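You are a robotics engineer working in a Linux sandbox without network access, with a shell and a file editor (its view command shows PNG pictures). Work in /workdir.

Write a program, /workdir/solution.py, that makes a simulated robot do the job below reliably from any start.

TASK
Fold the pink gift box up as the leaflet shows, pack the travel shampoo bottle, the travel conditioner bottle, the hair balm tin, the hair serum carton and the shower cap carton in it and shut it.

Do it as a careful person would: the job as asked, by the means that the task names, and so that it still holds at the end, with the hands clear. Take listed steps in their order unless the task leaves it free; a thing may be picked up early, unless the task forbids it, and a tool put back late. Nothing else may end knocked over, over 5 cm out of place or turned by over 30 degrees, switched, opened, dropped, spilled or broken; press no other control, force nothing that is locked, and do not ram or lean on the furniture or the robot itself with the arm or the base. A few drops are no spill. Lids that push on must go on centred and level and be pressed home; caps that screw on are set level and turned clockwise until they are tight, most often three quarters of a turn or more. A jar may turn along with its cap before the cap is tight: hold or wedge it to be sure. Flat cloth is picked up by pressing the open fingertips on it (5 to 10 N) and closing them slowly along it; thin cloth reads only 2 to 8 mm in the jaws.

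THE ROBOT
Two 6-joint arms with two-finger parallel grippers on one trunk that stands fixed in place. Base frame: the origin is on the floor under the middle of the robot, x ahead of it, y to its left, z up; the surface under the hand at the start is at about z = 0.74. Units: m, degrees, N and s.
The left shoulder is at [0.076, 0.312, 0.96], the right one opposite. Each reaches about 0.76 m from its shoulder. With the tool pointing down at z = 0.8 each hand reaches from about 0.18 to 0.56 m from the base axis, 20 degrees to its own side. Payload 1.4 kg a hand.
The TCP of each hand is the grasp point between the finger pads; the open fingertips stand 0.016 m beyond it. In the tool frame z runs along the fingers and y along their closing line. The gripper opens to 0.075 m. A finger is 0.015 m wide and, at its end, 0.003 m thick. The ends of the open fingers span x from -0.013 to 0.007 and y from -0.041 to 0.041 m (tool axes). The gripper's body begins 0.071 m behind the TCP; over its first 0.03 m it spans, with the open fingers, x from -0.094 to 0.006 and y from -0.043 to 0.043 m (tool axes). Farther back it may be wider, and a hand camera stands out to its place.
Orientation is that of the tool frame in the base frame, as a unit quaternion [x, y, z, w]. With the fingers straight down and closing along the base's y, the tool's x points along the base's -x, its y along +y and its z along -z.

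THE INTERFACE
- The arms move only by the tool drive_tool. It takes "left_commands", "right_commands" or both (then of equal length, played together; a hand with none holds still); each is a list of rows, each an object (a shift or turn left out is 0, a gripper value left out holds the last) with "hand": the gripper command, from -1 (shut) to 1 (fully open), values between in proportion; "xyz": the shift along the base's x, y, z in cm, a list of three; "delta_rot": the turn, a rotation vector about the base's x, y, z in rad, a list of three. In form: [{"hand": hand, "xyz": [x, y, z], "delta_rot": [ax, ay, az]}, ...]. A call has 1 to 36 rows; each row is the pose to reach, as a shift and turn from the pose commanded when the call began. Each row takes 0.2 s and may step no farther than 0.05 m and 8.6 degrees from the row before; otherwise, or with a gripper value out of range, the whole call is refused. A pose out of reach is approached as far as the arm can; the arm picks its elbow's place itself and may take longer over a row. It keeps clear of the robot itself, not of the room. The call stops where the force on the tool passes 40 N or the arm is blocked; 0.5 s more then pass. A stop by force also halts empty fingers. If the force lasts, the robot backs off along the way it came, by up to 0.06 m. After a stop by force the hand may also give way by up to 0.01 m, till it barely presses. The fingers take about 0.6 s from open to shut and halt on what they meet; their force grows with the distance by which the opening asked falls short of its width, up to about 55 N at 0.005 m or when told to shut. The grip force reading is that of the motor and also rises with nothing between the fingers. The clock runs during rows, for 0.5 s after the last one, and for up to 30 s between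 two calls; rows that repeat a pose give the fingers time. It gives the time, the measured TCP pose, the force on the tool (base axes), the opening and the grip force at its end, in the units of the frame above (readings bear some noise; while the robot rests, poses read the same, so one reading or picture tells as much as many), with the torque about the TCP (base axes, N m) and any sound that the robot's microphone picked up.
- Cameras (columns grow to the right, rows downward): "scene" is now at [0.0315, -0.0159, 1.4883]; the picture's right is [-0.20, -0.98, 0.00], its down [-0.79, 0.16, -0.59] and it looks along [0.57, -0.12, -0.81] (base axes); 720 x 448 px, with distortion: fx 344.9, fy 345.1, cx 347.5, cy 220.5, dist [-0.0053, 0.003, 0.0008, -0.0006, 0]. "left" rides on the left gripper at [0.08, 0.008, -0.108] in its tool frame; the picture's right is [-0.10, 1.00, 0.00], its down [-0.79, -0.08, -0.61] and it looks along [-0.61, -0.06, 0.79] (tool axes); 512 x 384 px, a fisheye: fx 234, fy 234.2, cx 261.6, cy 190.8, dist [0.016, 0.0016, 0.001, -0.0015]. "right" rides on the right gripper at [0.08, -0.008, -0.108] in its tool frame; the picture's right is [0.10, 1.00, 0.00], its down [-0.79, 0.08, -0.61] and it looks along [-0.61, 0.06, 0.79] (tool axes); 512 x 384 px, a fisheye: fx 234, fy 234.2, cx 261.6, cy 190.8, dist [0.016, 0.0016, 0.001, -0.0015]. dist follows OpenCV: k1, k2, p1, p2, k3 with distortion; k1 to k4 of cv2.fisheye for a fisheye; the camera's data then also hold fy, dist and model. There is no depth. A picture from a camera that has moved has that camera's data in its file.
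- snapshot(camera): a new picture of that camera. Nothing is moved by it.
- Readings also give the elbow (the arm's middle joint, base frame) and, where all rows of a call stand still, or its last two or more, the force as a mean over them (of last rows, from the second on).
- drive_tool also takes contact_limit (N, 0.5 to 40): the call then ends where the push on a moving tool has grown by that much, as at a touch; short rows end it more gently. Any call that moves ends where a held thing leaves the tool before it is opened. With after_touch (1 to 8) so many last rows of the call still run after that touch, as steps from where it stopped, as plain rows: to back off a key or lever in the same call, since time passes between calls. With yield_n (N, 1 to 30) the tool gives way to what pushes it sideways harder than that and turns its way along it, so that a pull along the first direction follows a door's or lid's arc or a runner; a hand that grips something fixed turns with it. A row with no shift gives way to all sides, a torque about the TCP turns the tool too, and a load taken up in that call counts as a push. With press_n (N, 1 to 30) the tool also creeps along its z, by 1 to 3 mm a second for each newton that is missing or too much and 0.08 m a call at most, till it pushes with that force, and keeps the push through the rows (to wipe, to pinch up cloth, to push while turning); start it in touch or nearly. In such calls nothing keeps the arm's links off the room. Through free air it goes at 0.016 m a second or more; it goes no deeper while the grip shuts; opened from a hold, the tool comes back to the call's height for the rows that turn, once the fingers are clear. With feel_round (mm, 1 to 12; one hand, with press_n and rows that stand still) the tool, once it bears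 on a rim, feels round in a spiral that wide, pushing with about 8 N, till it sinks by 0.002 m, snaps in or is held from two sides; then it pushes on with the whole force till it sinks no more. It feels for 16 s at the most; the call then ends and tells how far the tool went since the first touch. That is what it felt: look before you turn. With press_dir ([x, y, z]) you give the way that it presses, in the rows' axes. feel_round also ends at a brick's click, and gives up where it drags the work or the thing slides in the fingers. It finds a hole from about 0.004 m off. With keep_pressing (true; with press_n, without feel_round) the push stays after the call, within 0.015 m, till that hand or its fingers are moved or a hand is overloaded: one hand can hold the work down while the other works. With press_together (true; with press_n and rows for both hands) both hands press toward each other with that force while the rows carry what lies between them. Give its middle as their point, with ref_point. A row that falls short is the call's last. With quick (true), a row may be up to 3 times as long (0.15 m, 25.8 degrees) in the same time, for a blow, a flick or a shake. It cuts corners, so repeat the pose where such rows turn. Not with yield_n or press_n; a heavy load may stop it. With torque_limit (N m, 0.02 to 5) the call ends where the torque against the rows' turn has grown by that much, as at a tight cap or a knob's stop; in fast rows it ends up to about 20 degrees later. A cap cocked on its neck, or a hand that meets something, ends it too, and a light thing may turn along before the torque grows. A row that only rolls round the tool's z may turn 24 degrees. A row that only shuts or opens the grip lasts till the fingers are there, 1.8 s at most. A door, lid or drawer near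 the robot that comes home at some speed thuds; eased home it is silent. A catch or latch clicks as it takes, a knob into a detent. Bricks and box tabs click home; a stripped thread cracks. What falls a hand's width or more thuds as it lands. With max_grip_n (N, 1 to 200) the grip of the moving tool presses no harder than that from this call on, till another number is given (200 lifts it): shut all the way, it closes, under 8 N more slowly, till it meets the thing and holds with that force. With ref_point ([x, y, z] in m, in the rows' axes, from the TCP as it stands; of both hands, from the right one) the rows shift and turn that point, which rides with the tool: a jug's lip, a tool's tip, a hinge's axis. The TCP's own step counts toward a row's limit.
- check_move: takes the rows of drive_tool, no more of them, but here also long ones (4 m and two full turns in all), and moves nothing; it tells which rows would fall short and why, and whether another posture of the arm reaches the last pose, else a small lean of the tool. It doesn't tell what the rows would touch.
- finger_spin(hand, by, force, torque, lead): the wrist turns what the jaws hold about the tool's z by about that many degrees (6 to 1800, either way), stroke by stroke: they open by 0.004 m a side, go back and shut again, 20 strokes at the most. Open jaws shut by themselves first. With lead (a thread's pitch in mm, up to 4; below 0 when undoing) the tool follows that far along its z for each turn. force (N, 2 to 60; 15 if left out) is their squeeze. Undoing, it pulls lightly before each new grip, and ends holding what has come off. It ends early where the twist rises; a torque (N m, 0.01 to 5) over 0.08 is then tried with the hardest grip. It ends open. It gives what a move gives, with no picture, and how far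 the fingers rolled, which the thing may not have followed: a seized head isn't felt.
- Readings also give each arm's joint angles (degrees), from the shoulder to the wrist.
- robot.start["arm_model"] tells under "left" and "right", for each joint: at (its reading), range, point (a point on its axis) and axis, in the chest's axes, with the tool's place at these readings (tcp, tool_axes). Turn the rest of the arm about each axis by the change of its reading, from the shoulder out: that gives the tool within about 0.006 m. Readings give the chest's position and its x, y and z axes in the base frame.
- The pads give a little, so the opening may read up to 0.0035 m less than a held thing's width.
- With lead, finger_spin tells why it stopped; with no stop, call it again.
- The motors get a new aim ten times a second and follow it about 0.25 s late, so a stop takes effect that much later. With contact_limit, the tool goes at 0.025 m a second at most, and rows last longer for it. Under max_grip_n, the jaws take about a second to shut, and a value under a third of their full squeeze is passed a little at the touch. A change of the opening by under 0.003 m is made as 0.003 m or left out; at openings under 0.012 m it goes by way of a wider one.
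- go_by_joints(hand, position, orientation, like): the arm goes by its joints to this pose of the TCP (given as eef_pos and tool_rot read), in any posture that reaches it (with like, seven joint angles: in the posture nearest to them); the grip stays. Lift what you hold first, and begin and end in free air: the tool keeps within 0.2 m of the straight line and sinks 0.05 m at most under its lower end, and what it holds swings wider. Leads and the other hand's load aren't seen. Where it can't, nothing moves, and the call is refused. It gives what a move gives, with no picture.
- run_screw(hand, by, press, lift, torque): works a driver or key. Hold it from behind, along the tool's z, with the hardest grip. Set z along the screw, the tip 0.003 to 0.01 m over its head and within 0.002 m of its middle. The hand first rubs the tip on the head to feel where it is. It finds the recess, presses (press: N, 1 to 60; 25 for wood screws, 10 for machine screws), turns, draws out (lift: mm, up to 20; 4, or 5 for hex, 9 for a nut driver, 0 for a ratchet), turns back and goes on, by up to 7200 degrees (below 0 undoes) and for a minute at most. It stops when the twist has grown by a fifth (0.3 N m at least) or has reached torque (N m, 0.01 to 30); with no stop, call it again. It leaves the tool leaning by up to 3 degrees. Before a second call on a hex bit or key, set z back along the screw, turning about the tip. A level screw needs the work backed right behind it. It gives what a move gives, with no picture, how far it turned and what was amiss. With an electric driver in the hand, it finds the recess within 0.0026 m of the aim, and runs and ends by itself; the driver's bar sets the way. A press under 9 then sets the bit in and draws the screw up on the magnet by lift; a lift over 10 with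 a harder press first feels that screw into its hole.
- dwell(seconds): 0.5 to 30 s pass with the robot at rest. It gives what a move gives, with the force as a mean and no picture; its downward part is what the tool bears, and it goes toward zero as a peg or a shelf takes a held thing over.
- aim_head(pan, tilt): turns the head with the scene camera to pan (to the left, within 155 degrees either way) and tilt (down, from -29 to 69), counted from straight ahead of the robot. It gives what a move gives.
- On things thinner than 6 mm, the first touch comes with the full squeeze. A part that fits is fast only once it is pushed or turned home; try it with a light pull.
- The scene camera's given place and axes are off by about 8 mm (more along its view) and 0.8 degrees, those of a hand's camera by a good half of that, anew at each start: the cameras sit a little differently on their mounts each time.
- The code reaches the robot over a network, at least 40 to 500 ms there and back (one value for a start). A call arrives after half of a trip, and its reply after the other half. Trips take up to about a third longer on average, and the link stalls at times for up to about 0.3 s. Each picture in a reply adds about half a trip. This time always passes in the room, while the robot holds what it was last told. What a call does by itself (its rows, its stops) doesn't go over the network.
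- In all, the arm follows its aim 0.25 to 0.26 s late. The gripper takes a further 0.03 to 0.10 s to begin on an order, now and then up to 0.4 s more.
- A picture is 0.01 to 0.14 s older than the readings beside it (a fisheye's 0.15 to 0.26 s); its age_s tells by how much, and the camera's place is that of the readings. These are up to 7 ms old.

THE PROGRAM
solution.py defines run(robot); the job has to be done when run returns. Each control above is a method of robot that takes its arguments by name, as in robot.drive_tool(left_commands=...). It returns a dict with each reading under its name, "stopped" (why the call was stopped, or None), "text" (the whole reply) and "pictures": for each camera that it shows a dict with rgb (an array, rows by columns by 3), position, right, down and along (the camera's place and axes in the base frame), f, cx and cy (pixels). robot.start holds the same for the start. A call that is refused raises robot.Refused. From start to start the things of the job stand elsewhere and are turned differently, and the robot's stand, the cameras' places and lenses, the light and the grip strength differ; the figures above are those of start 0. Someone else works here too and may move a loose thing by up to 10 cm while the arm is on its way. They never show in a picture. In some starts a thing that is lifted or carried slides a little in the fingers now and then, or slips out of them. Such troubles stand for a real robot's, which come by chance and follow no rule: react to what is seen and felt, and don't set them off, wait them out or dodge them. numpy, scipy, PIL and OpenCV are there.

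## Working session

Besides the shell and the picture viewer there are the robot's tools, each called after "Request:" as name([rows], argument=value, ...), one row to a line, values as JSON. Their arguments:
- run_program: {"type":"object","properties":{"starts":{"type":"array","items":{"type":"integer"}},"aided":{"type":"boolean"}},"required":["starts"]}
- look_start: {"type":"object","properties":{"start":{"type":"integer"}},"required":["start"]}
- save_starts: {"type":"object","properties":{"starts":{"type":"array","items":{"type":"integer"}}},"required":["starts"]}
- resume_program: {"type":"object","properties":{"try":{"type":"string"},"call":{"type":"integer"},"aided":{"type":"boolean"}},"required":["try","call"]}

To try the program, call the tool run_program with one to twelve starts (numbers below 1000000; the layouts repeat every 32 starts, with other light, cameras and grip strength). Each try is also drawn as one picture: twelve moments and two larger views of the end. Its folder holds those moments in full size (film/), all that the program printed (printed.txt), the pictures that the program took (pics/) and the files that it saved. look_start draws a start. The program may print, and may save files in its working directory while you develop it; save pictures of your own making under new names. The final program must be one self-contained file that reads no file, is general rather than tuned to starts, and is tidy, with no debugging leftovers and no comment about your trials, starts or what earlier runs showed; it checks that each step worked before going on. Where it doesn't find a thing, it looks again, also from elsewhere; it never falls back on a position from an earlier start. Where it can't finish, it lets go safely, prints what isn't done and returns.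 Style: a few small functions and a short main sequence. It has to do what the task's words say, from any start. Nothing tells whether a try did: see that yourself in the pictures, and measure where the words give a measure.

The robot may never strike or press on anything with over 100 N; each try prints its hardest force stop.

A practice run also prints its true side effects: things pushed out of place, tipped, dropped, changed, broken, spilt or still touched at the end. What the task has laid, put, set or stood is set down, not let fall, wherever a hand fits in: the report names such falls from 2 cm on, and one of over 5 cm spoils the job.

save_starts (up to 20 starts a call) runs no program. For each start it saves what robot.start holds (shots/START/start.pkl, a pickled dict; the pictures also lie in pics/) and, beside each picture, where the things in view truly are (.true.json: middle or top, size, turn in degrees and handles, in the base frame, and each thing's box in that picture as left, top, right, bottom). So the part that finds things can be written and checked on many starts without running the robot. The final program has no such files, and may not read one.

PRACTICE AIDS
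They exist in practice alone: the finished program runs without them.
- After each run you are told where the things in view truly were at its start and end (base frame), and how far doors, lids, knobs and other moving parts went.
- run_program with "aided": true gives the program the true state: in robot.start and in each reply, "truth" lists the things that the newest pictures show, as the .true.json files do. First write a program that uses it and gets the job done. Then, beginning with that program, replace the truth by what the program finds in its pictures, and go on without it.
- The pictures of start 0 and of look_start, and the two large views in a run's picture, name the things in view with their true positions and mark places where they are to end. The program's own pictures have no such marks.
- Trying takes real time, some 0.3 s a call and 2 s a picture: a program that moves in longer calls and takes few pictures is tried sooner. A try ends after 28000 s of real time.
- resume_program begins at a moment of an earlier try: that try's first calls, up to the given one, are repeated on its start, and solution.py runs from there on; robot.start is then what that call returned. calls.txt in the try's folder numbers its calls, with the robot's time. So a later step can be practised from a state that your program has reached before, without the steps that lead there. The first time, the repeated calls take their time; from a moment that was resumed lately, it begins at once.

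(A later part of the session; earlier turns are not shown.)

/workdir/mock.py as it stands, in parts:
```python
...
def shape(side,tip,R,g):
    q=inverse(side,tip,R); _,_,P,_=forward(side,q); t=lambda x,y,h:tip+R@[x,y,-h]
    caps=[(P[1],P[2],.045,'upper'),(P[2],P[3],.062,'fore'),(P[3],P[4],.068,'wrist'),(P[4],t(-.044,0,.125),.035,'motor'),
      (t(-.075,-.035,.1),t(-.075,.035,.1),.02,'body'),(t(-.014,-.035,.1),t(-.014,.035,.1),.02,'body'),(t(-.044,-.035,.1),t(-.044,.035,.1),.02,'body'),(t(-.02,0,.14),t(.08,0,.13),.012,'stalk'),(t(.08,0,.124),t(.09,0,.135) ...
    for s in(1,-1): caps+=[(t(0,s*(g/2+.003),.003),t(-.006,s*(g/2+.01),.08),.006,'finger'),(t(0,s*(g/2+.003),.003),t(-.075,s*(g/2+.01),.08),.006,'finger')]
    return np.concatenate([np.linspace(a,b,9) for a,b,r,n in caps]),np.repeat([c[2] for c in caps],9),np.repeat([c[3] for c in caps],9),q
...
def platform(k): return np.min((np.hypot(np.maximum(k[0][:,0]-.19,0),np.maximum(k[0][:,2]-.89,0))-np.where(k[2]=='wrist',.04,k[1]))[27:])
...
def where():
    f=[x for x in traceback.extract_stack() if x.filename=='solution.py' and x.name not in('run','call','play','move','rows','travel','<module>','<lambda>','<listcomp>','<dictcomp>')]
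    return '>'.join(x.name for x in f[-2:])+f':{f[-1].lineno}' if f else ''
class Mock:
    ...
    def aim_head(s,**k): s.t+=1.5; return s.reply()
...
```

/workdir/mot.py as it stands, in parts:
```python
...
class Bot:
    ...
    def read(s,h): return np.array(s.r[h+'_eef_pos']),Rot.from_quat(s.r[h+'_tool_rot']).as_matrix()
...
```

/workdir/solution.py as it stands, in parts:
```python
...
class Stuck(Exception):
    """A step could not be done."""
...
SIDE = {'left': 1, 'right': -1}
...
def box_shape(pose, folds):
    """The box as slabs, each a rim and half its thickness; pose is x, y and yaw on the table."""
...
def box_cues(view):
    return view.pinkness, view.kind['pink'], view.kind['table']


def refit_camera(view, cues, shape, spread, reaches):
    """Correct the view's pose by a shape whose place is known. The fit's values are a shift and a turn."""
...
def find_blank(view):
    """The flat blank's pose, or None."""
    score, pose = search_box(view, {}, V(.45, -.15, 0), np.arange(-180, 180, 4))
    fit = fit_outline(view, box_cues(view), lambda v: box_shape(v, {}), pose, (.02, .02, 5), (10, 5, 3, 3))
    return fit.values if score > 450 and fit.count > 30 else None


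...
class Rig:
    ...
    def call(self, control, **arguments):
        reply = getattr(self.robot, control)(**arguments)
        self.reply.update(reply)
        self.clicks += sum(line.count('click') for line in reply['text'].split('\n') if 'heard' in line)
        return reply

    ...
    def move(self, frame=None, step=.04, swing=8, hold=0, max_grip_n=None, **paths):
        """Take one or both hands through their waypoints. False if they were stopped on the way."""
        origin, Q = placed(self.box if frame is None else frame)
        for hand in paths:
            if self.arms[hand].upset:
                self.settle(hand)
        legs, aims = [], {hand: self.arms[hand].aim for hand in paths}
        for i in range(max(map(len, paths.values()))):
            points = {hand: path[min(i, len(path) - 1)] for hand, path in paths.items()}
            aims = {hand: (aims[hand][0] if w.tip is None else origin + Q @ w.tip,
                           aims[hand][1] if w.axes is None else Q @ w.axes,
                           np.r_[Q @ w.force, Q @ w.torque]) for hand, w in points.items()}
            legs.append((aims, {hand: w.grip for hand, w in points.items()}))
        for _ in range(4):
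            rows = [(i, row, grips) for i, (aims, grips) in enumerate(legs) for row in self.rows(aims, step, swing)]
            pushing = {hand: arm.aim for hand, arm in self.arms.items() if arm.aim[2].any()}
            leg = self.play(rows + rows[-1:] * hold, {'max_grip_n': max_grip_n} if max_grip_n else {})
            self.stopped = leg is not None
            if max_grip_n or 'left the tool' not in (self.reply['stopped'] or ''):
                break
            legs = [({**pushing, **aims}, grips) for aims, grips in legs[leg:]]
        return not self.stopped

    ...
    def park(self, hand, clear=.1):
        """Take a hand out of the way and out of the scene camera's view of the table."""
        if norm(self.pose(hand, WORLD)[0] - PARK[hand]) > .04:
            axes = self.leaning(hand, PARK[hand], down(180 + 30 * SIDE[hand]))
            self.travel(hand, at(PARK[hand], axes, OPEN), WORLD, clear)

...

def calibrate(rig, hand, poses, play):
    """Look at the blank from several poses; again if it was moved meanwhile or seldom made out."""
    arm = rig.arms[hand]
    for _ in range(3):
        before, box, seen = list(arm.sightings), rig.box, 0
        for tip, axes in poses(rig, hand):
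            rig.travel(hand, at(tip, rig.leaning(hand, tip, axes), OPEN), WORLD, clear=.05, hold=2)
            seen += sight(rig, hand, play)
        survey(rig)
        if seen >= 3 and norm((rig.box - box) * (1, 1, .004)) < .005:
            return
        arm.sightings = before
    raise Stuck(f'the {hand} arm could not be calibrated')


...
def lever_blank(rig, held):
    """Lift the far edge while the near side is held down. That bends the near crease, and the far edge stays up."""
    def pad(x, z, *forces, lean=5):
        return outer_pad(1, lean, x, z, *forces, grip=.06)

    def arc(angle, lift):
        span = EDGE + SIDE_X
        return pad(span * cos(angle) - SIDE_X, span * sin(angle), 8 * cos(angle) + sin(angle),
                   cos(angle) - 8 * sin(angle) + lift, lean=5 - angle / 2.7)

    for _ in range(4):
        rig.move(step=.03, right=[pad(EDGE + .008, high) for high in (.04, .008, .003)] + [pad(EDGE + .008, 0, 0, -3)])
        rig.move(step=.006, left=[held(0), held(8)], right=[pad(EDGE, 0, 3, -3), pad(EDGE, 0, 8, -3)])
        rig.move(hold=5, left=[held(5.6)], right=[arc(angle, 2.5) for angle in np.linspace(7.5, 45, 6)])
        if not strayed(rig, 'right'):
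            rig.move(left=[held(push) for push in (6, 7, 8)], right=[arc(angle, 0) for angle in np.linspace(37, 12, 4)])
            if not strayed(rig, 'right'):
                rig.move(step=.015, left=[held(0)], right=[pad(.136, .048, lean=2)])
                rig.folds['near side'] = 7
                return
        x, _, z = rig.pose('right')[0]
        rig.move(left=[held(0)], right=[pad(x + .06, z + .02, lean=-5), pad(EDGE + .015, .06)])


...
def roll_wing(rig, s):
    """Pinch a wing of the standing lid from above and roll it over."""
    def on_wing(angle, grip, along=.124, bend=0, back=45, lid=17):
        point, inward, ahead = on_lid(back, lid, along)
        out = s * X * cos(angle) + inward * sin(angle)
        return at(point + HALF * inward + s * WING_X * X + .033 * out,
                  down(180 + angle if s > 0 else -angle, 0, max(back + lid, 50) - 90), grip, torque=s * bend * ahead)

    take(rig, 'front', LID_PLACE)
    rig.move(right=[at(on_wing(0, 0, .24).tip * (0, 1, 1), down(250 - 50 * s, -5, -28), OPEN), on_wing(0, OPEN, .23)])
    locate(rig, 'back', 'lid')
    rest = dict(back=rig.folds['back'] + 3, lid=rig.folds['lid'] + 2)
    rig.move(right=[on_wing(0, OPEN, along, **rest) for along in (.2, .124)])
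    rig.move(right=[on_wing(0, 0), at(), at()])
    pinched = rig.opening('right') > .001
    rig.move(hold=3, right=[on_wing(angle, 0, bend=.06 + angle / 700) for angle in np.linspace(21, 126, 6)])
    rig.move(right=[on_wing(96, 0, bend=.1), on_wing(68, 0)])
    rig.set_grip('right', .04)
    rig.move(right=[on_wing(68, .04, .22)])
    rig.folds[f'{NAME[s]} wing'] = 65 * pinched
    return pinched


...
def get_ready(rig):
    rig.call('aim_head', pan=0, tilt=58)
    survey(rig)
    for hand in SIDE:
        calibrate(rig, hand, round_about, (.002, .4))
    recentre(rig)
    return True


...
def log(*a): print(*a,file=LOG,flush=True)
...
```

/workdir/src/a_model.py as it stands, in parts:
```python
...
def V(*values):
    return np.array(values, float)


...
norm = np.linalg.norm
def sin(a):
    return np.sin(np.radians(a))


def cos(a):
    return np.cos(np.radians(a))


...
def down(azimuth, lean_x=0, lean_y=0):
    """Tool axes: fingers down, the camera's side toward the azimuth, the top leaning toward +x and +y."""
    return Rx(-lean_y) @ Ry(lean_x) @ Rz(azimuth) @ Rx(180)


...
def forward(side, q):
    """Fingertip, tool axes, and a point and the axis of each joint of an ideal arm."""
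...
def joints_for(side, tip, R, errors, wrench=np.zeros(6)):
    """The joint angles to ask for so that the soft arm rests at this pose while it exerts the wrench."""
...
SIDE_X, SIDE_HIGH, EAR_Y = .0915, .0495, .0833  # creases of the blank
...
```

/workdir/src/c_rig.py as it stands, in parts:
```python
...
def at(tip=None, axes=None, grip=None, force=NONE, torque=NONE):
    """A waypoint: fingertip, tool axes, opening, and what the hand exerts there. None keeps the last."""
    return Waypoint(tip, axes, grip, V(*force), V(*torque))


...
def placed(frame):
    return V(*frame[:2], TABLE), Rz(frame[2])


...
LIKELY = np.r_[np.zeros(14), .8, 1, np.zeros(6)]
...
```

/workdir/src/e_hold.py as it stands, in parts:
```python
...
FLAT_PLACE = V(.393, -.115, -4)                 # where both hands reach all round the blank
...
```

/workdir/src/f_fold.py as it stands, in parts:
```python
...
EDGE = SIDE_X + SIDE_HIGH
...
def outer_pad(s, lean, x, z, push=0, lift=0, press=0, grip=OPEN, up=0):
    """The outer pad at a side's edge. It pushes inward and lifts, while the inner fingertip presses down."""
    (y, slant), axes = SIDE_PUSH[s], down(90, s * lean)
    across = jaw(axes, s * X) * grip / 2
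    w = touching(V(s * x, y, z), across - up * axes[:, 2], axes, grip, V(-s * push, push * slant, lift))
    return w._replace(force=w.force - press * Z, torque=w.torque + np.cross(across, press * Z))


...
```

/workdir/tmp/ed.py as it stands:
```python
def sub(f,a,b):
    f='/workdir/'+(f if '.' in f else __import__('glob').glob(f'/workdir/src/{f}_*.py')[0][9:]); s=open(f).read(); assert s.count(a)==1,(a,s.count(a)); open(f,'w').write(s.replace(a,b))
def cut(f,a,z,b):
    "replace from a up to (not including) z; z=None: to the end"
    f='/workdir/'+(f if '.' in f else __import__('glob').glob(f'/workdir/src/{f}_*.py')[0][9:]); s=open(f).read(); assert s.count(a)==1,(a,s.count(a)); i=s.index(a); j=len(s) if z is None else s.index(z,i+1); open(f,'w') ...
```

View /workdir/tmp/a.png

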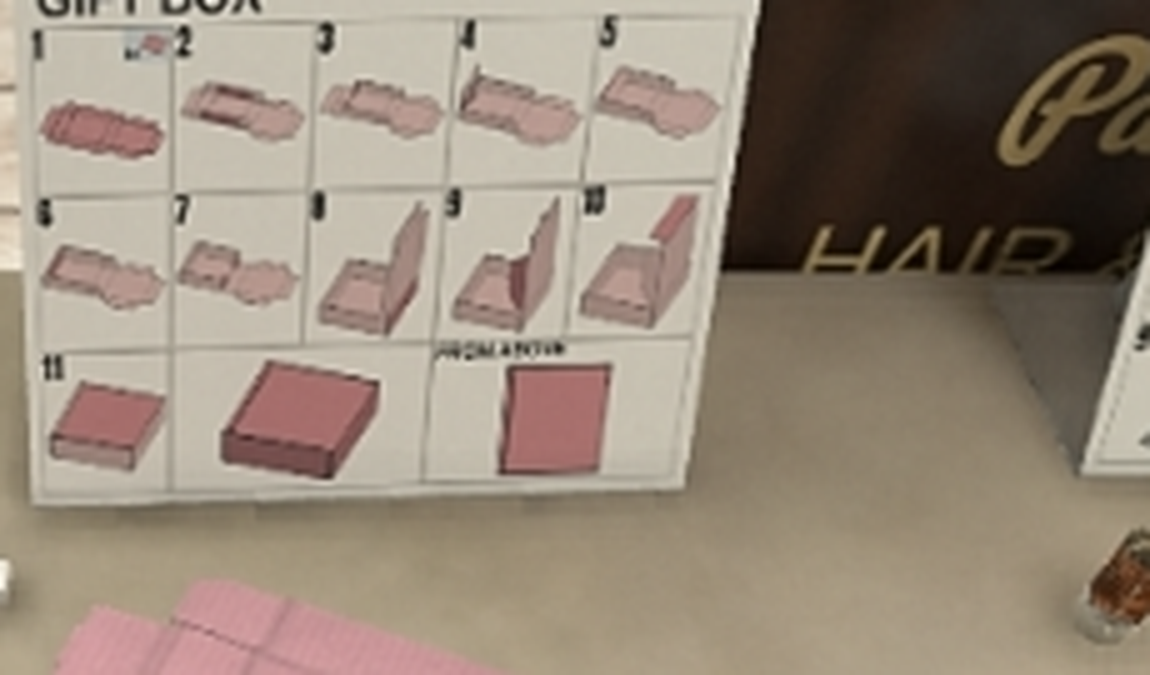

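```bash
cd /workdir && for s in 1001 57; do ./lg 080 $s 13 | cut -c1-150; done; ./lg 080 57 4 | cut -c1-170 | head -30;  for r in runs/080_start*; do awk -v r=$(basename $r) '/^== [0-9]+ /{on=($2==13)} on&&/locate.*BW/{print r,$3,$4,$5,$(NF-1),$NF; exit}' $r/log.txt; done
```

```text
== 13 fold the near wing call 252 robot 462s
253 roll_w1486 r[2 2 0]F[-1 0 -1]o75
 = locate err[13 -5 -1] BW37/35 LID-4/-0
255 roll_w1489 r[2 -9 8]F[0 0 -1]o75 | right:meet the robot 
256 settle672 r[0 -1 -1]F[1 1 1]o75
257 roll_w1490 r[2 3 10]F[1 4 -7]o2 | LID4 bw57
258 roll_w1492 r[1 -1 8]F[1 3 -4]o2 | RW126 LID8 bw52
259 roll_w1493 r[1 0 9]F[1 2 -5]o2 | RW68
260 set_gr665 r[0 -2 1]F[0 1 0]o40 | RW65 LID-0 bw36
261 roll_w1495 r[-1 -1 -3]F[0 0 2]o40
== -> True RS90 LS89 RF90 LF90 RB94 LB88 FW90 WT80 IW100 BW35 RW65 LW65
== 13 fold the near wing call 304 robot 597s
305 roll_w1486 r[1 1 0]F[0 0 -1]o75
 = locate err[10 -2 -1] BW36/35 LID-3/-0
307 roll_w1489 r[0 -5 6]F[1 0 0]o75 | right:meet the robot 
308 settle672 r[0 -1 -1]F[1 0 1]o75
309 roll_w1490 r[1 2 5]F[1 1 -2]o2 | LID4 bw56
310 roll_w1492 r[-1 3 6]F[0 1 -2]o2 | RW126
311 roll_w1493 r[-1 3 6]F[1 0 -4]o2 | RW68 LID6
312 set_gr665 r[1 2 5]F[0 0 0]o40 | RW65 LID-0 bw36
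313 roll_w1495 r[-1 0 -2]F[1 0 1]o40
== -> True RS90 LS89 RF90 LF90 RB93 LB90 FW90 WT81 IW100 BW35 RW65 LW65
== 4 fold the far side call 153 robot 331s
 = locate err[6 -5 -2] 
157 fold_f1270 l[-1 2 -1]F[-1 0 -22]o0
158 lever_1240 r[-1 0 1]F[0 0 -3]o60
159 lever_1241 l[2 3 -1]F[5 -2 -24]o0 r[-5 3 1]F[-8 2 -3]o61
160 lever_1242 l[1 2 -1]F[3 -3 -24]o0 r[-1 3 -3]F[-6 2 -2]o61 | box[-30 5 65 2 42] RS42 LS6 BW12 LID5 bw-33 right:meet the other 
161 settle672 r[3 -2 -1]F[2 1 1]o60 | box[-5 5 6 2 3] RS3 BW0 LS0 LID0 bw-2
162 lever_1250 l[0 3 -1]F[1 0 -23]o0 r[-4 0 0]F[3 1 0]o60
163 lever_1240 r[0 -1 1]F[-3 -1 -3]o60 | box[-5 5 3 2 1] RS1
164 lever_1241 l[2 2 -1]F[4 0 -23]o0 r[-5 2 1]F[-8 2 -4]o61
165 lever_1242 l[1 3 -1]F[2 -2 -24]o0 r[-1 5 -5]F[-8 0 -3]o61 | box[-30 5 65 2 43] LS6 RS42 BW13 LID6 bw-34 right:meet the other 
166 settle672 r[3 -2 -1]F[3 0 0]o60 | box[-5 4 5 2 2] RS2 BW0 LS1 LID-0 bw-2
167 lever_1250 l[-1 3 -1]F[0 -1 -22]o0 r[-2 1 -1]F[3 1 0]o60
168 lever_1240 r[-1 0 1]F[1 0 -5]o60 | box[-5 4 3 2 1]
169 lever_1241 l[2 2 -1]F[4 -3 -24]o0 r[-4 3 1]F[-7 3 -3]o61
170 lever_1242 l[1 3 -1]F[3 -1 -24]o0 r[-2 7 -4]F[-8 1 -2]o61 | box[-30 5 66 2 44] LS6 RS43 BW13 LID6 bw-35 right:meet the other 
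171 settle672 r[6 -1 1]F[0 0 0]o60 | box[-4 5 7 2 3] RS3 LS0 BW0 LID0 bw-2
172 lever_1250 l[0 3 -1]F[0 -1 -22]o0 r[-2 2 1]F[2 1 0]o60
173 lever_1240 r[-1 -1 1]F[3 1 -4]o60 | box[-4 5 3 2 1] RS1
174 lever_1241 l[2 2 -1]F[4 0 -23]o0 r[-4 3 1]F[-9 2 -3]o61
175 lever_1242 l[1 3 -1]F[3 -2 -22]o0 r[-5 5 -1]F[-5 1 -4]o61 | box[-31 5 67 2 45] LS6 RS44 BW13 LID6 bw-36
176 lever_1244 l[1 2 -1]F[5 -2 -22]o0 r[-6 5 4]F[-7 3 -2]o61 | box[-7 4 23 1 14] LS2 RS14 BW3 LID2 bw-11
177 lever_1246 l[-1 3 -1]F[-1 0 -24]o0 r[3 1 0]F[1 0 0]o60 | box[-6 4 17 1 10] RS10 bw-8
178 fold_f1274 r[2 1 3]F[1 0 -1]o75 | box[-5 4 10 1 6] RS6 BW1 bw-5
179 fold_f1275 l[1 3 -1]F[3 -1 -23]o0 r[-6 4 2]F[-6 3 -1]o75
180 raise_1204 l[1 2 -1]F[3 -2 -23]o0 r[-3 4 5]F[-8 2 -7]o75 | box[-5 4 1 1 0] LS34 RS-0 bw0
181 raise_1209 l[1 2 -1]F[4 -3 -22]o0 r[5 5 4]F[-9 2 0]o75 | box[-5 4 3 1 1]
182 raise_1209 l[1 2 -1]F[5 -2 -23]o0 r[6 4 5]F[-9 2 -2]o68 | LS53
183 raise_1209 l[1 2 -1]F[4 -1 -23]o0 r[-13 8 8]F[-4 2 -2]o60 | LS93
184 raise_1209 l[1 2 -1]F[3 -1 -23]o0 r[-4 8 5]F[-3 0 -1]o52 | LS103
080_start1001 err[13 -5 -1] BW37/35 LID-4/-0
080_start39 err[6 3 1] BW37/90 LID0/3
080_start40 err[-6 -1 0] BW37/38 LID15/14
080_start42 err[4 1 0] BW38/90 LID7/9
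080_start48 err[0 -2 0] BW37/36 LID-1/1
080_start49 err[4 -4 0] BW37/38 LID11/11
080_start51 err[-6 -10 -1] BW36/36 LID-1/1
080_start53 err[-2 -2 0] BW37/37 LID12/12
080_start54 err[-4 5 -1] BW36/37 LID9/9
080_start55 err[-3 -5 0] BW37/36 LID10/10
080_start56 err[14 5 -1] BW38/37 LID13/13
080_start57 err[10 -2 -1] BW36/35 LID-3/-0
```

```bash
cd /workdir && cat mock.py | head -90; timeout 300 ./mock.py 25 -s 4 -l 5 2>&1 | grep -v blade | tail -12 | cut -c1-200
```

```text
#!/usr/bin/env python3
"""kinematic dry run: ./mock.py START [-s FIRST] [-l LAST] [-e SEED(s): random arm errors]"""
import argparse,traceback,glob,json,pickle,sys
SRC=''.join(open(f).read() for f in sorted(glob.glob('/workdir/src/[a-z]_*.py')))
exec(compile(SRC,'solution.py','exec'))
from scipy.spatial import cKDTree
np.set_printoptions(precision=1,suppress=True,linewidth=200)
def shape(side,tip,R,g):
    q=inverse(side,tip,R); _,_,P,_=forward(side,q); t=lambda x,y,h:tip+R@[x,y,-h]
    caps=[(P[1],P[2],.045,'upper'),(P[2],P[3],.062,'fore'),(P[3],P[4],.068,'wrist'),(P[4],t(-.044,0,.125),.035,'motor'),
      (t(-.075,-.035,.1),t(-.075,.035,.1),.02,'body'),(t(-.014,-.035,.1),t(-.014,.035,.1),.02,'body'),(t(-.044,-.035,.1),t(-.044,.035,.1),.02,'body'),(t(-.02,0,.14),t(.08,0,.13),.012,'stalk'),(t(.08,0,.124),t(.09,0,.135),.022,'cam')]
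    for s in(1,-1): caps+=[(t(0,s*(g/2+.003),.003),t(-.006,s*(g/2+.01),.08),.006,'finger'),(t(0,s*(g/2+.003),.003),t(-.075,s*(g/2+.01),.08),.006,'finger')]
    return np.concatenate([np.linspace(a,b,9) for a,b,r,n in caps]),np.repeat([c[2] for c in caps],9),np.repeat([c[3] for c in caps],9),q
def armgap(a,b):
    D=norm(a[0][:,None]-b[0],axis=2)-a[1][:,None]-b[1]; i,j=np.unravel_index(D.argmin(),D.shape); return D.min(),a[2][i]+'/'+b[2][j]
def platform(k): return np.min((np.hypot(np.maximum(k[0][:,0]-.19,0),np.maximum(k[0][:,2]-.89,0))-np.where(k[2]=='wrist',.04,k[1]))[27:])
def margin(q):
    m=np.minimum(q-LIMITS[:,0]-(0,0,6,0,0,0),LIMITS[:,1]-q); return m.min(),m.argmin()
_tree={}
def boxtree(folds):
    key=tuple(sorted((k,round(v)) for k,v in folds.items()))
    if key not in _tree:
        P=[np.concatenate([p.mean(0)+t*(p-p.mean(0)) for t in np.linspace(.03,1,int(np.ptp(p,axis=0).max()/.008)+2)]) for p,_ in box_shape(WORLD,folds)]
        _tree[key]=cKDTree(np.concatenate(P)-TABLE*Z),np.concatenate([[n]*len(p) for n,p in zip(PANELS,P)])
    return _tree[key]
def handpts(g):
    P=[];N=[]
    for s in(1,-1):
        for h in np.arange(.03,.086,.005):
            for x in(-.0063-.867*h,-.003-.43*h,.006): P+=[(x,s*g/2,h),(x,s*(g/2+np.interp(h,[0,.02,.04,.07],[.003,.0066,.0137,.025])),h)]; N+=['blade']*2
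    for x in np.linspace(-.094,.006,11):
        for y in np.linspace(-.055,.055,11): P.append((x,y,.087)); N.append('body')
    for x in(.06,.08,.1):
        for y in(-.02,0,.02): P.append((x,y,.11+(x-.06)*.4)); N.append('cam')
    return V(*P)*(1,1,-1),np.array(N)
def boxgap(p,R,g,folds):
    P,N=handpts(g); P=p+P@R.T; t,M=boxtree(folds); d,j=t.query(P); out=[]
    for k in('blade','body','cam'):
        m=N==k; i=d[m].argmin(); out.append(min((d[m][i],k+'/'+M[j[m][i]]),(P[m,2].min(),k+'/table')))
    return out
def truth(s):
    T={}
    for c in ['scene','right','left']:
        for t in json.load(open(f'/workdir/shots/{s}/pics/000_{c}.true.json'))['things']: T[t['name']]=t
    return T
def where():
    f=[x for x in traceback.extract_stack() if x.filename=='solution.py' and x.name not in('run','call','play','move','rows','travel','<module>','<lambda>','<listcomp>','<dictcomp>')]
    return '>'.join(x.name for x in f[-2:])+f':{f[-1].lineno}' if f else ''
class Mock:
    class Refused(Exception): pass
    def __init__(s,start):
        d=pickle.load(open(f'/workdir/shots/{start}/start.pkl','rb')); s.start={k:v for k,v in d.items() if k!='pictures'}; T=truth(start); b=T['pink gift box']
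        s.box=V(*b['centre'][:2],b['yaw']%360-180); s.items={n:V(*T[n]['centre'][:2],T[n]['yaw']) for n in ITEMS if n in T}
        s.told={h:(V(*d[h+'_eef_pos']),Rotation.from_quat(d[h+'_tool_rot']).as_matrix()) for h in SIDE}; s.g={h:.075 for h in SIDE}; s.t=0; s.n=0; s.bad={}; s.pics=0
    def note(s,kind,value,text=''):
        k=(where(),kind)
        if k not in s.bad or value<s.bad[k][0]: s.bad[k]=value,text
    def reply(s):
        r=dict(time=s.t,stopped=None,text=''); s.n+=1
        for h,arm in s.rig.arms.items():
            tip,R=arm.command(*arm.aim[:2],np.zeros(6)); r.update({h+'_eef_pos':tip-R@TIP,h+'_tool_rot':Rotation.from_matrix(R).as_quat(),h+'_opening':s.g[h],h+'_contact_force':-arm.aim[2][:3]})
        return r
    def check(s,hs):
        S={h:shape(SIDE[h],p+R@TIP,R,s.g[h]) for h,(p,R) in s.told.items()}; g,n=armgap(*S.values()); s.note('gap',g*1000,n)
        for h in hs: s.note('platform '+h[0],platform(S[h])*1000)
    def drive_tool(s,**k):
        t0=dict(s.told); hs=[h for h in SIDE if h+'_commands' in k]; last=t0
        for i in range(len(k[hs[0]+'_commands'])):
            last=dict(s.told)
            for h in hs:
                r=k[h+'_commands'][i]; s.told[h]=t0[h][0]+V(*r['xyz'])/100,Rotation.from_rotvec(r['delta_rot']).as_matrix()@t0[h][1]
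                assert norm(s.told[h][0]-last[h][0])<.05 and norm(rotvec(s.told[h][1]@last[h][1].T))<8.6,where()
                if 'hand' in r: s.g[h]=(r['hand']+1)*.0375
            s.check(hs); s.t+=.2
        s.t+=.9; return s.reply()
    def go_by_joints(s,hand,position,orientation,**k): s.told[hand]=V(*position),Rotation.from_quat(orientation).as_matrix(); s.t+=1.5; return s.reply()
    def aim_head(s,**k): s.t+=1.5; return s.reply()
    def dwell(s,seconds): s.t+=seconds; return s.reply()
_command=Arm.command; _rows=Rig.rows
def rows(rig,aims,step,swing):
    a={h:rig.arms[h].aim for h in aims}; out=_rows(rig,aims,step,swing); o,Q=placed(rig.box)
    for h,arm in rig.arms.items():
        for t in np.linspace(0,1,len(out)+1)[1:] if h in aims else ():
            p,R,w=arm.between(a[h],aims[h],t); m,j=margin(joints_for(arm.side,p,R,arm.errors,w)); M.note('joint '+h[0],m,f'q{j}')
            for d,n in boxgap(Q.T@(p-o),Q.T@R,M.g[h],rig.folds): M.note(n.split('/')[0]+' '+h[0],d*1000,n.split('/')[1])
    return out
Rig.rows=rows
def _view(rig,camera='scene'): M.t+=.5; M.pics+=1
Rig.view=_view
def survey(rig):
0 48s; 1 130s; 2 17s; 3 70s; 4 50s; total 314s calls 114 pics 47
fold_far_side:1270 platform l 8  
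fold_far_side>lever_blank:1241 platform l 7  
fold_far_side>lever_blank:1246 platform l 7  
fold_far_side:1275 platform l 7  
fold_far_side>raise_side:1224 platform l 7  
fold_far_side:1278 platform l 11  
```

```bash
cd /workdir && cat > tmp/g1.py <<'E'
src=open('/workdir/mock.py').read().split('class Mock')[0]; exec(src)
o,Q=placed(FLAT_PLACE); E=LIKELY
def cmd(side,w):
    q=joints_for(side,o+Q@w.tip,Q@w.axes,E,np.r_[Q@w.force,Q@w.torque]); return forward(side,q)[:2]
def arc(angle,lift,k):
    span=EDGE+SIDE_X
    return outer_pad(1,5-angle/k,span*cos(angle)-SIDE_X,span*sin(angle),8*cos(angle)+sin(angle),cos(angle)-8*sin(angle)+lift,grip=.06)
for az,lx,ly,k,ang in ((90,0,5,2.7,45),(90,0,5,2.7,37),(90,0,10,2.7,45),(90,0,15,2.7,45),(90,0,5,3.5,45),(90,-3,5,2.7,45),(90,0,5,2.7,42)):
    L=shape(1,*cmd(1,at(V(-.125,.05,.003),down(az,lx,ly),0,(2.8,-1,-23))),0); R=shape(-1,*cmd(-1,arc(ang,2.5,k)),.06)
    D=norm(L[0][:,None]-R[0],axis=2)-L[1][:,None]-R[1]; pairs={}
    for i,j in zip(*np.where(D<.07)): n=L[2][i]+'/'+R[2][j]; pairs[n]=min(pairs.get(n,9),round(D[i,j]*1000))if n in pairs else round(D[i,j]*1000)
    print(az,lx,ly,k,ang,sorted(pairs.items(),key=lambda x:x[1])[:5],round(platform(L)*1000))
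E
python3 tmp/g1.py
```

```text
90 0 5 2.7 45 [('wrist/cam', 34), ('wrist/finger', 39), ('fore/cam', 40), ('wrist/body', 42), ('wrist/stalk', 47)] 20
90 0 5 2.7 37 [('wrist/cam', 50), ('wrist/finger', 51), ('wrist/body', 53), ('fore/cam', 56), ('fore/body', 59)] 20
90 0 10 2.7 45 [('wrist/cam', 38), ('fore/cam', 44), ('wrist/stalk', 50), ('wrist/finger', 55), ('fore/stalk', 56)] 18
90 0 15 2.7 45 [('wrist/cam', 46), ('fore/cam', 52), ('wrist/stalk', 58), ('fore/stalk', 64)] 15
90 0 5 3.5 45 [('wrist/finger', 40), ('wrist/cam', 44), ('wrist/body', 47), ('fore/cam', 50), ('fore/finger', 50)] 20
90 -3 5 2.7 45 [('wrist/cam', 43), ('wrist/finger', 48), ('fore/cam', 49), ('wrist/body', 50), ('fore/body', 56)] 12
90 0 5 2.7 42 [('wrist/cam', 40), ('wrist/finger', 44), ('fore/cam', 46), ('wrist/body', 46), ('fore/body', 52)] 20
```

```bash
cd /workdir && grep -H "left the tool" runs/07[0-7]_start*/log.txt runs/080*/log.txt | grep -E "grasp|put|pick|moved" | sed -E 's/runs.//; s/.log.txt//; s/the held thing.*//' | cut -c1-200; echo; grep -H -i "thud" runs/07[0-7]_start*/log.txt runs/080*/log.txt | sed -E 's/runs.//; s/.log.txt//' | cut -c1-220 | head -20; ls -d runs/07[0-7]_start* runs/080* | wc -l
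```

```text
070_start19:340 642s pick>grasp:924  l[0 1 -1]a0F[1 0 0]o14 | purple[311 214 0 -148 0] STOP stopped in row 3 (left hand): 
072_start30:332 660s pack>put:941  l[-16 55 2]a19F[-2 2 0]o34 | white[328 63 52 -121 6] STOP stopped in row 7 (left hand): 
072_start30:438 857s pick>grasp:923  l[-2 0 -4]a0F[-3 1 0]o3 | green[524 159 0 -104 0] STOP stopped in row 3 (left hand): 
072_start31:352 726s pick>grasp:923  l[-1 1 -1]a0F[-2 1 1]o38 |  STOP stopped in row 3 (left hand): 
080_start48:306 614s pick>grasp:952  l[0 0 -1]a0F[2 0 1]o16 |  STOP stopped in row 3 (left hand): 
080_start49:56 110s pick>grasp:952  l[1 2 -3]a0F[-4 2 1]o0 | purple[471 17 0 -55 0] STOP stopped in row 3 (left hand): 
080_start53:304 573s pick>grasp:952  l[-1 0 -1]a0F[-1 0 0]o15 | orange[309 273 0 117 0] STOP stopped in row 3 (left hand): 

54
```

```bash
cd /workdir && cat > tmp/e3.py <<'E'
import sys; sys.path.insert(0,'tmp')
from ed import *
sub('f',"""    for _ in range(4):
        rig.move(step=.03, right=[pad(EDGE + .008""","""    for most in (45, 42, 40, 40):
        rig.move(step=.03, right=[pad(EDGE + .008""")
sub('f',"np.linspace(7.5, 45, 6)","np.linspace(7.5, most, 6)")
sub('f',"max(back + lid, 50) - 90)","max(back + lid, 55) - 90)")
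sub('f',"lid=rig.folds['lid'] + 2)","lid=max(rig.folds['lid'], 0) + 2)")
cut('c','def survey(rig):','def calibrate(','''def aim_head(rig, pan):
    rig.call('aim_head', pan=pan, tilt=58)
    rig.scene = None


def survey(rig):
    """Find the flat blank with both hands out of the way, and correct the scene camera's pose by it."""
    for pan in (None, None, -15, 15, 0):
        if pan is not None:
            aim_head(rig, pan)
        for hand in SIDE:
            rig.park(hand)
        view = rig.view()
        pose = find_blank(view)
        if pose is not None:
            refit_camera(view, box_cues(view), box_shape(pose, {}), (.008, .8), (4, 3, 2))
            rig.box, rig.scene = pose, (view.place, view.axes)
            return
    raise Stuck('the flat box is not in view')


''')
sub('h',"    rig.call('aim_head', pan=0, tilt=58)\n","    aim_head(rig, 0)\n")
E
python3 tmp/e3.py; cat > tmp/lint.py <<'E'
import ast,collections,re,sys
s=open('/workdir/solution.py').read(); t=ast.parse(s)
used=collections.Counter(n.id for n in ast.walk(t) if isinstance(n,ast.Name) and isinstance(n.ctx,ast.Load))+collections.Counter(n.attr for n in ast.walk(t) if isinstance(n,ast.Attribute) and isinstance(n.ctx,ast.Load))
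for n in ast.walk(t):
    if isinstance(n,(ast.FunctionDef,ast.ClassDef)) and not used[n.name]: print('unused def',n.name)
    if isinstance(n,ast.Name) and isinstance(n.ctx,ast.Store) and not used[n.id] and n.id!='_': print('unused name',n.id,n.lineno)
    if isinstance(n,ast.Attribute) and isinstance(n.ctx,ast.Store) and not used[n.attr]: print('unused attr',n.attr)
    if isinstance(n,ast.alias) and not used[n.asname or n.name]: print('unused import',n.name)
    if isinstance(n,ast.FunctionDef):
        loads={m.id for m in ast.walk(n) if isinstance(m,ast.Name) and isinstance(m.ctx,ast.Load)}
        for a in n.args.args:
            if a.arg not in loads and a.arg!='self': print('unused arg',n.name,a.arg)
        for m in ast.walk(n):
            if isinstance(m,ast.Name) and isinstance(m.ctx,ast.Store) and m.id not in loads and m.id!='_': print('unused local',n.name,m.id)
        if n.end_lineno-n.lineno>32: print('long',n.name,n.end_lineno-n.lineno)
for i,l in enumerate(s.split('\n'),1):
    if len(l)>120 or l!=l.rstrip(): print('line',i,len(l))
print(len(s.split('\n')),'lines')
E
./mk -f && python3 tmp/lint.py; grep -n "#" solution.py | grep -v "# -----" | cut -c1-150; timeout 500 ./mock.py 9 -l 15 2>&1 | grep -v "blade\|platform" | tail -8 | cut -c1-200
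```

```text
long raise_side 38
unused def run
unused def __init__
unused def __init__
unused def __init__
1751 lines
81:STIFFNESS = V(80, 80, 80, 10, 10, 10)           # of the joints, N m / rad
82:TIP = V(0, 0, .016)                             # the fingertips' middle, from the TCP
83:REACH = V(.044, 0, .1822)                       # the same point, from the last joint
143:HALF = .0014                                    # half the card's thickness
144:SIDE_X, SIDE_HIGH, EAR_Y = .0915, .0495, .0833  # creases of the blank
146:WALL, LID, FLAP = .049, .1629, .0395            # lengths of panels
205:THICK = .02                                     # of the items
207:ITEMS = {   # paint: colour in percent of the table's; place: where it goes in the box, lying along x
501:WORLD = V(0, 0, 0)                              # a frame on the table, like the box's: x, y and yaw
502:PLATFORM = V(.19, 0, .89)                       # the upper front edge of what the arms stand on
503:HAND = ((.09, 0, -.135, .045), (-.085, .035, -.097, .015), (-.085, -.035, -.097, .015))    # as balls in tool axes
1036:FLAT_PLACE = V(.393, -.115, -4)                 # where both hands reach all round the blank
1037:LID_PLACE = V(.475, -.01, -28)                  # where the right hand can roll both wings
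1038:PACKING_PLACE = V(.395, -.015, -6)              # where the left hand reaches all of the box's floor
1181:# The card springs back by over a third, so a crease that has to stay is bent far past its angle.
1184:SIDE_PUSH = {1: (-.05, .376), -1: (.04, -.3)}   # y of the push on each side, and its slant toward the holder
fold_back_ear>sweep_ear:1320 gap 11 wrist/cam 
fold_back_ear>sweep_ear:1322 gap 14 wrist/cam 
fold_back_ear>sweep_ear:1325 gap 10 wrist/cam 
raise_back_wall:1466 joint r 8 q3 
roll_wing:1493 joint r 5 q5 
roll_wing:1496 joint r 3 q5 
fold_flap:1535 body r 2 flap 
fold_flap:1535 cam r 19 lid 
```

```bash
cd /workdir && ./mk -f && cp -r src old/src_081 && cp solution.py old/final_081.py && tail -22 solution.py && grep -c "log(\|pickle\|open(" solution.py
```

```text
         ('pack the items', pack),
         ('shut the lid', shut)]


def attempt(rig, name, step):
    for _ in range(5):
        if step(rig):
            return
        stand_back(rig)
        locate(rig)
    raise Stuck(f'five tries to {name} failed')


def run(robot):
    rig = Rig(robot)
    for i, (name, step) in enumerate(STEPS):
        try:
            attempt(rig, name, step)
        except (Stuck, robot.Refused) as trouble:
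            print(f'Stopped: {trouble}. Not done:', ', '.join(name for name, _ in STEPS[i:]))
            stand_back(rig)
            break
2
```

```bash
cd /workdir && grep -n "log(\|pickle\|open(" solution.py | cut -c1-140
```

```text
242:        red, blue = np.log(rgb[..., 0] / rgb[..., 1]), np.log(rgb[..., 2] / rgb[..., 1])
259:        tints, bins = np.log(seen[:, ::2] / seen[:, 1:2]), grid((-.5, .5), (-.5, .5), .01)
```

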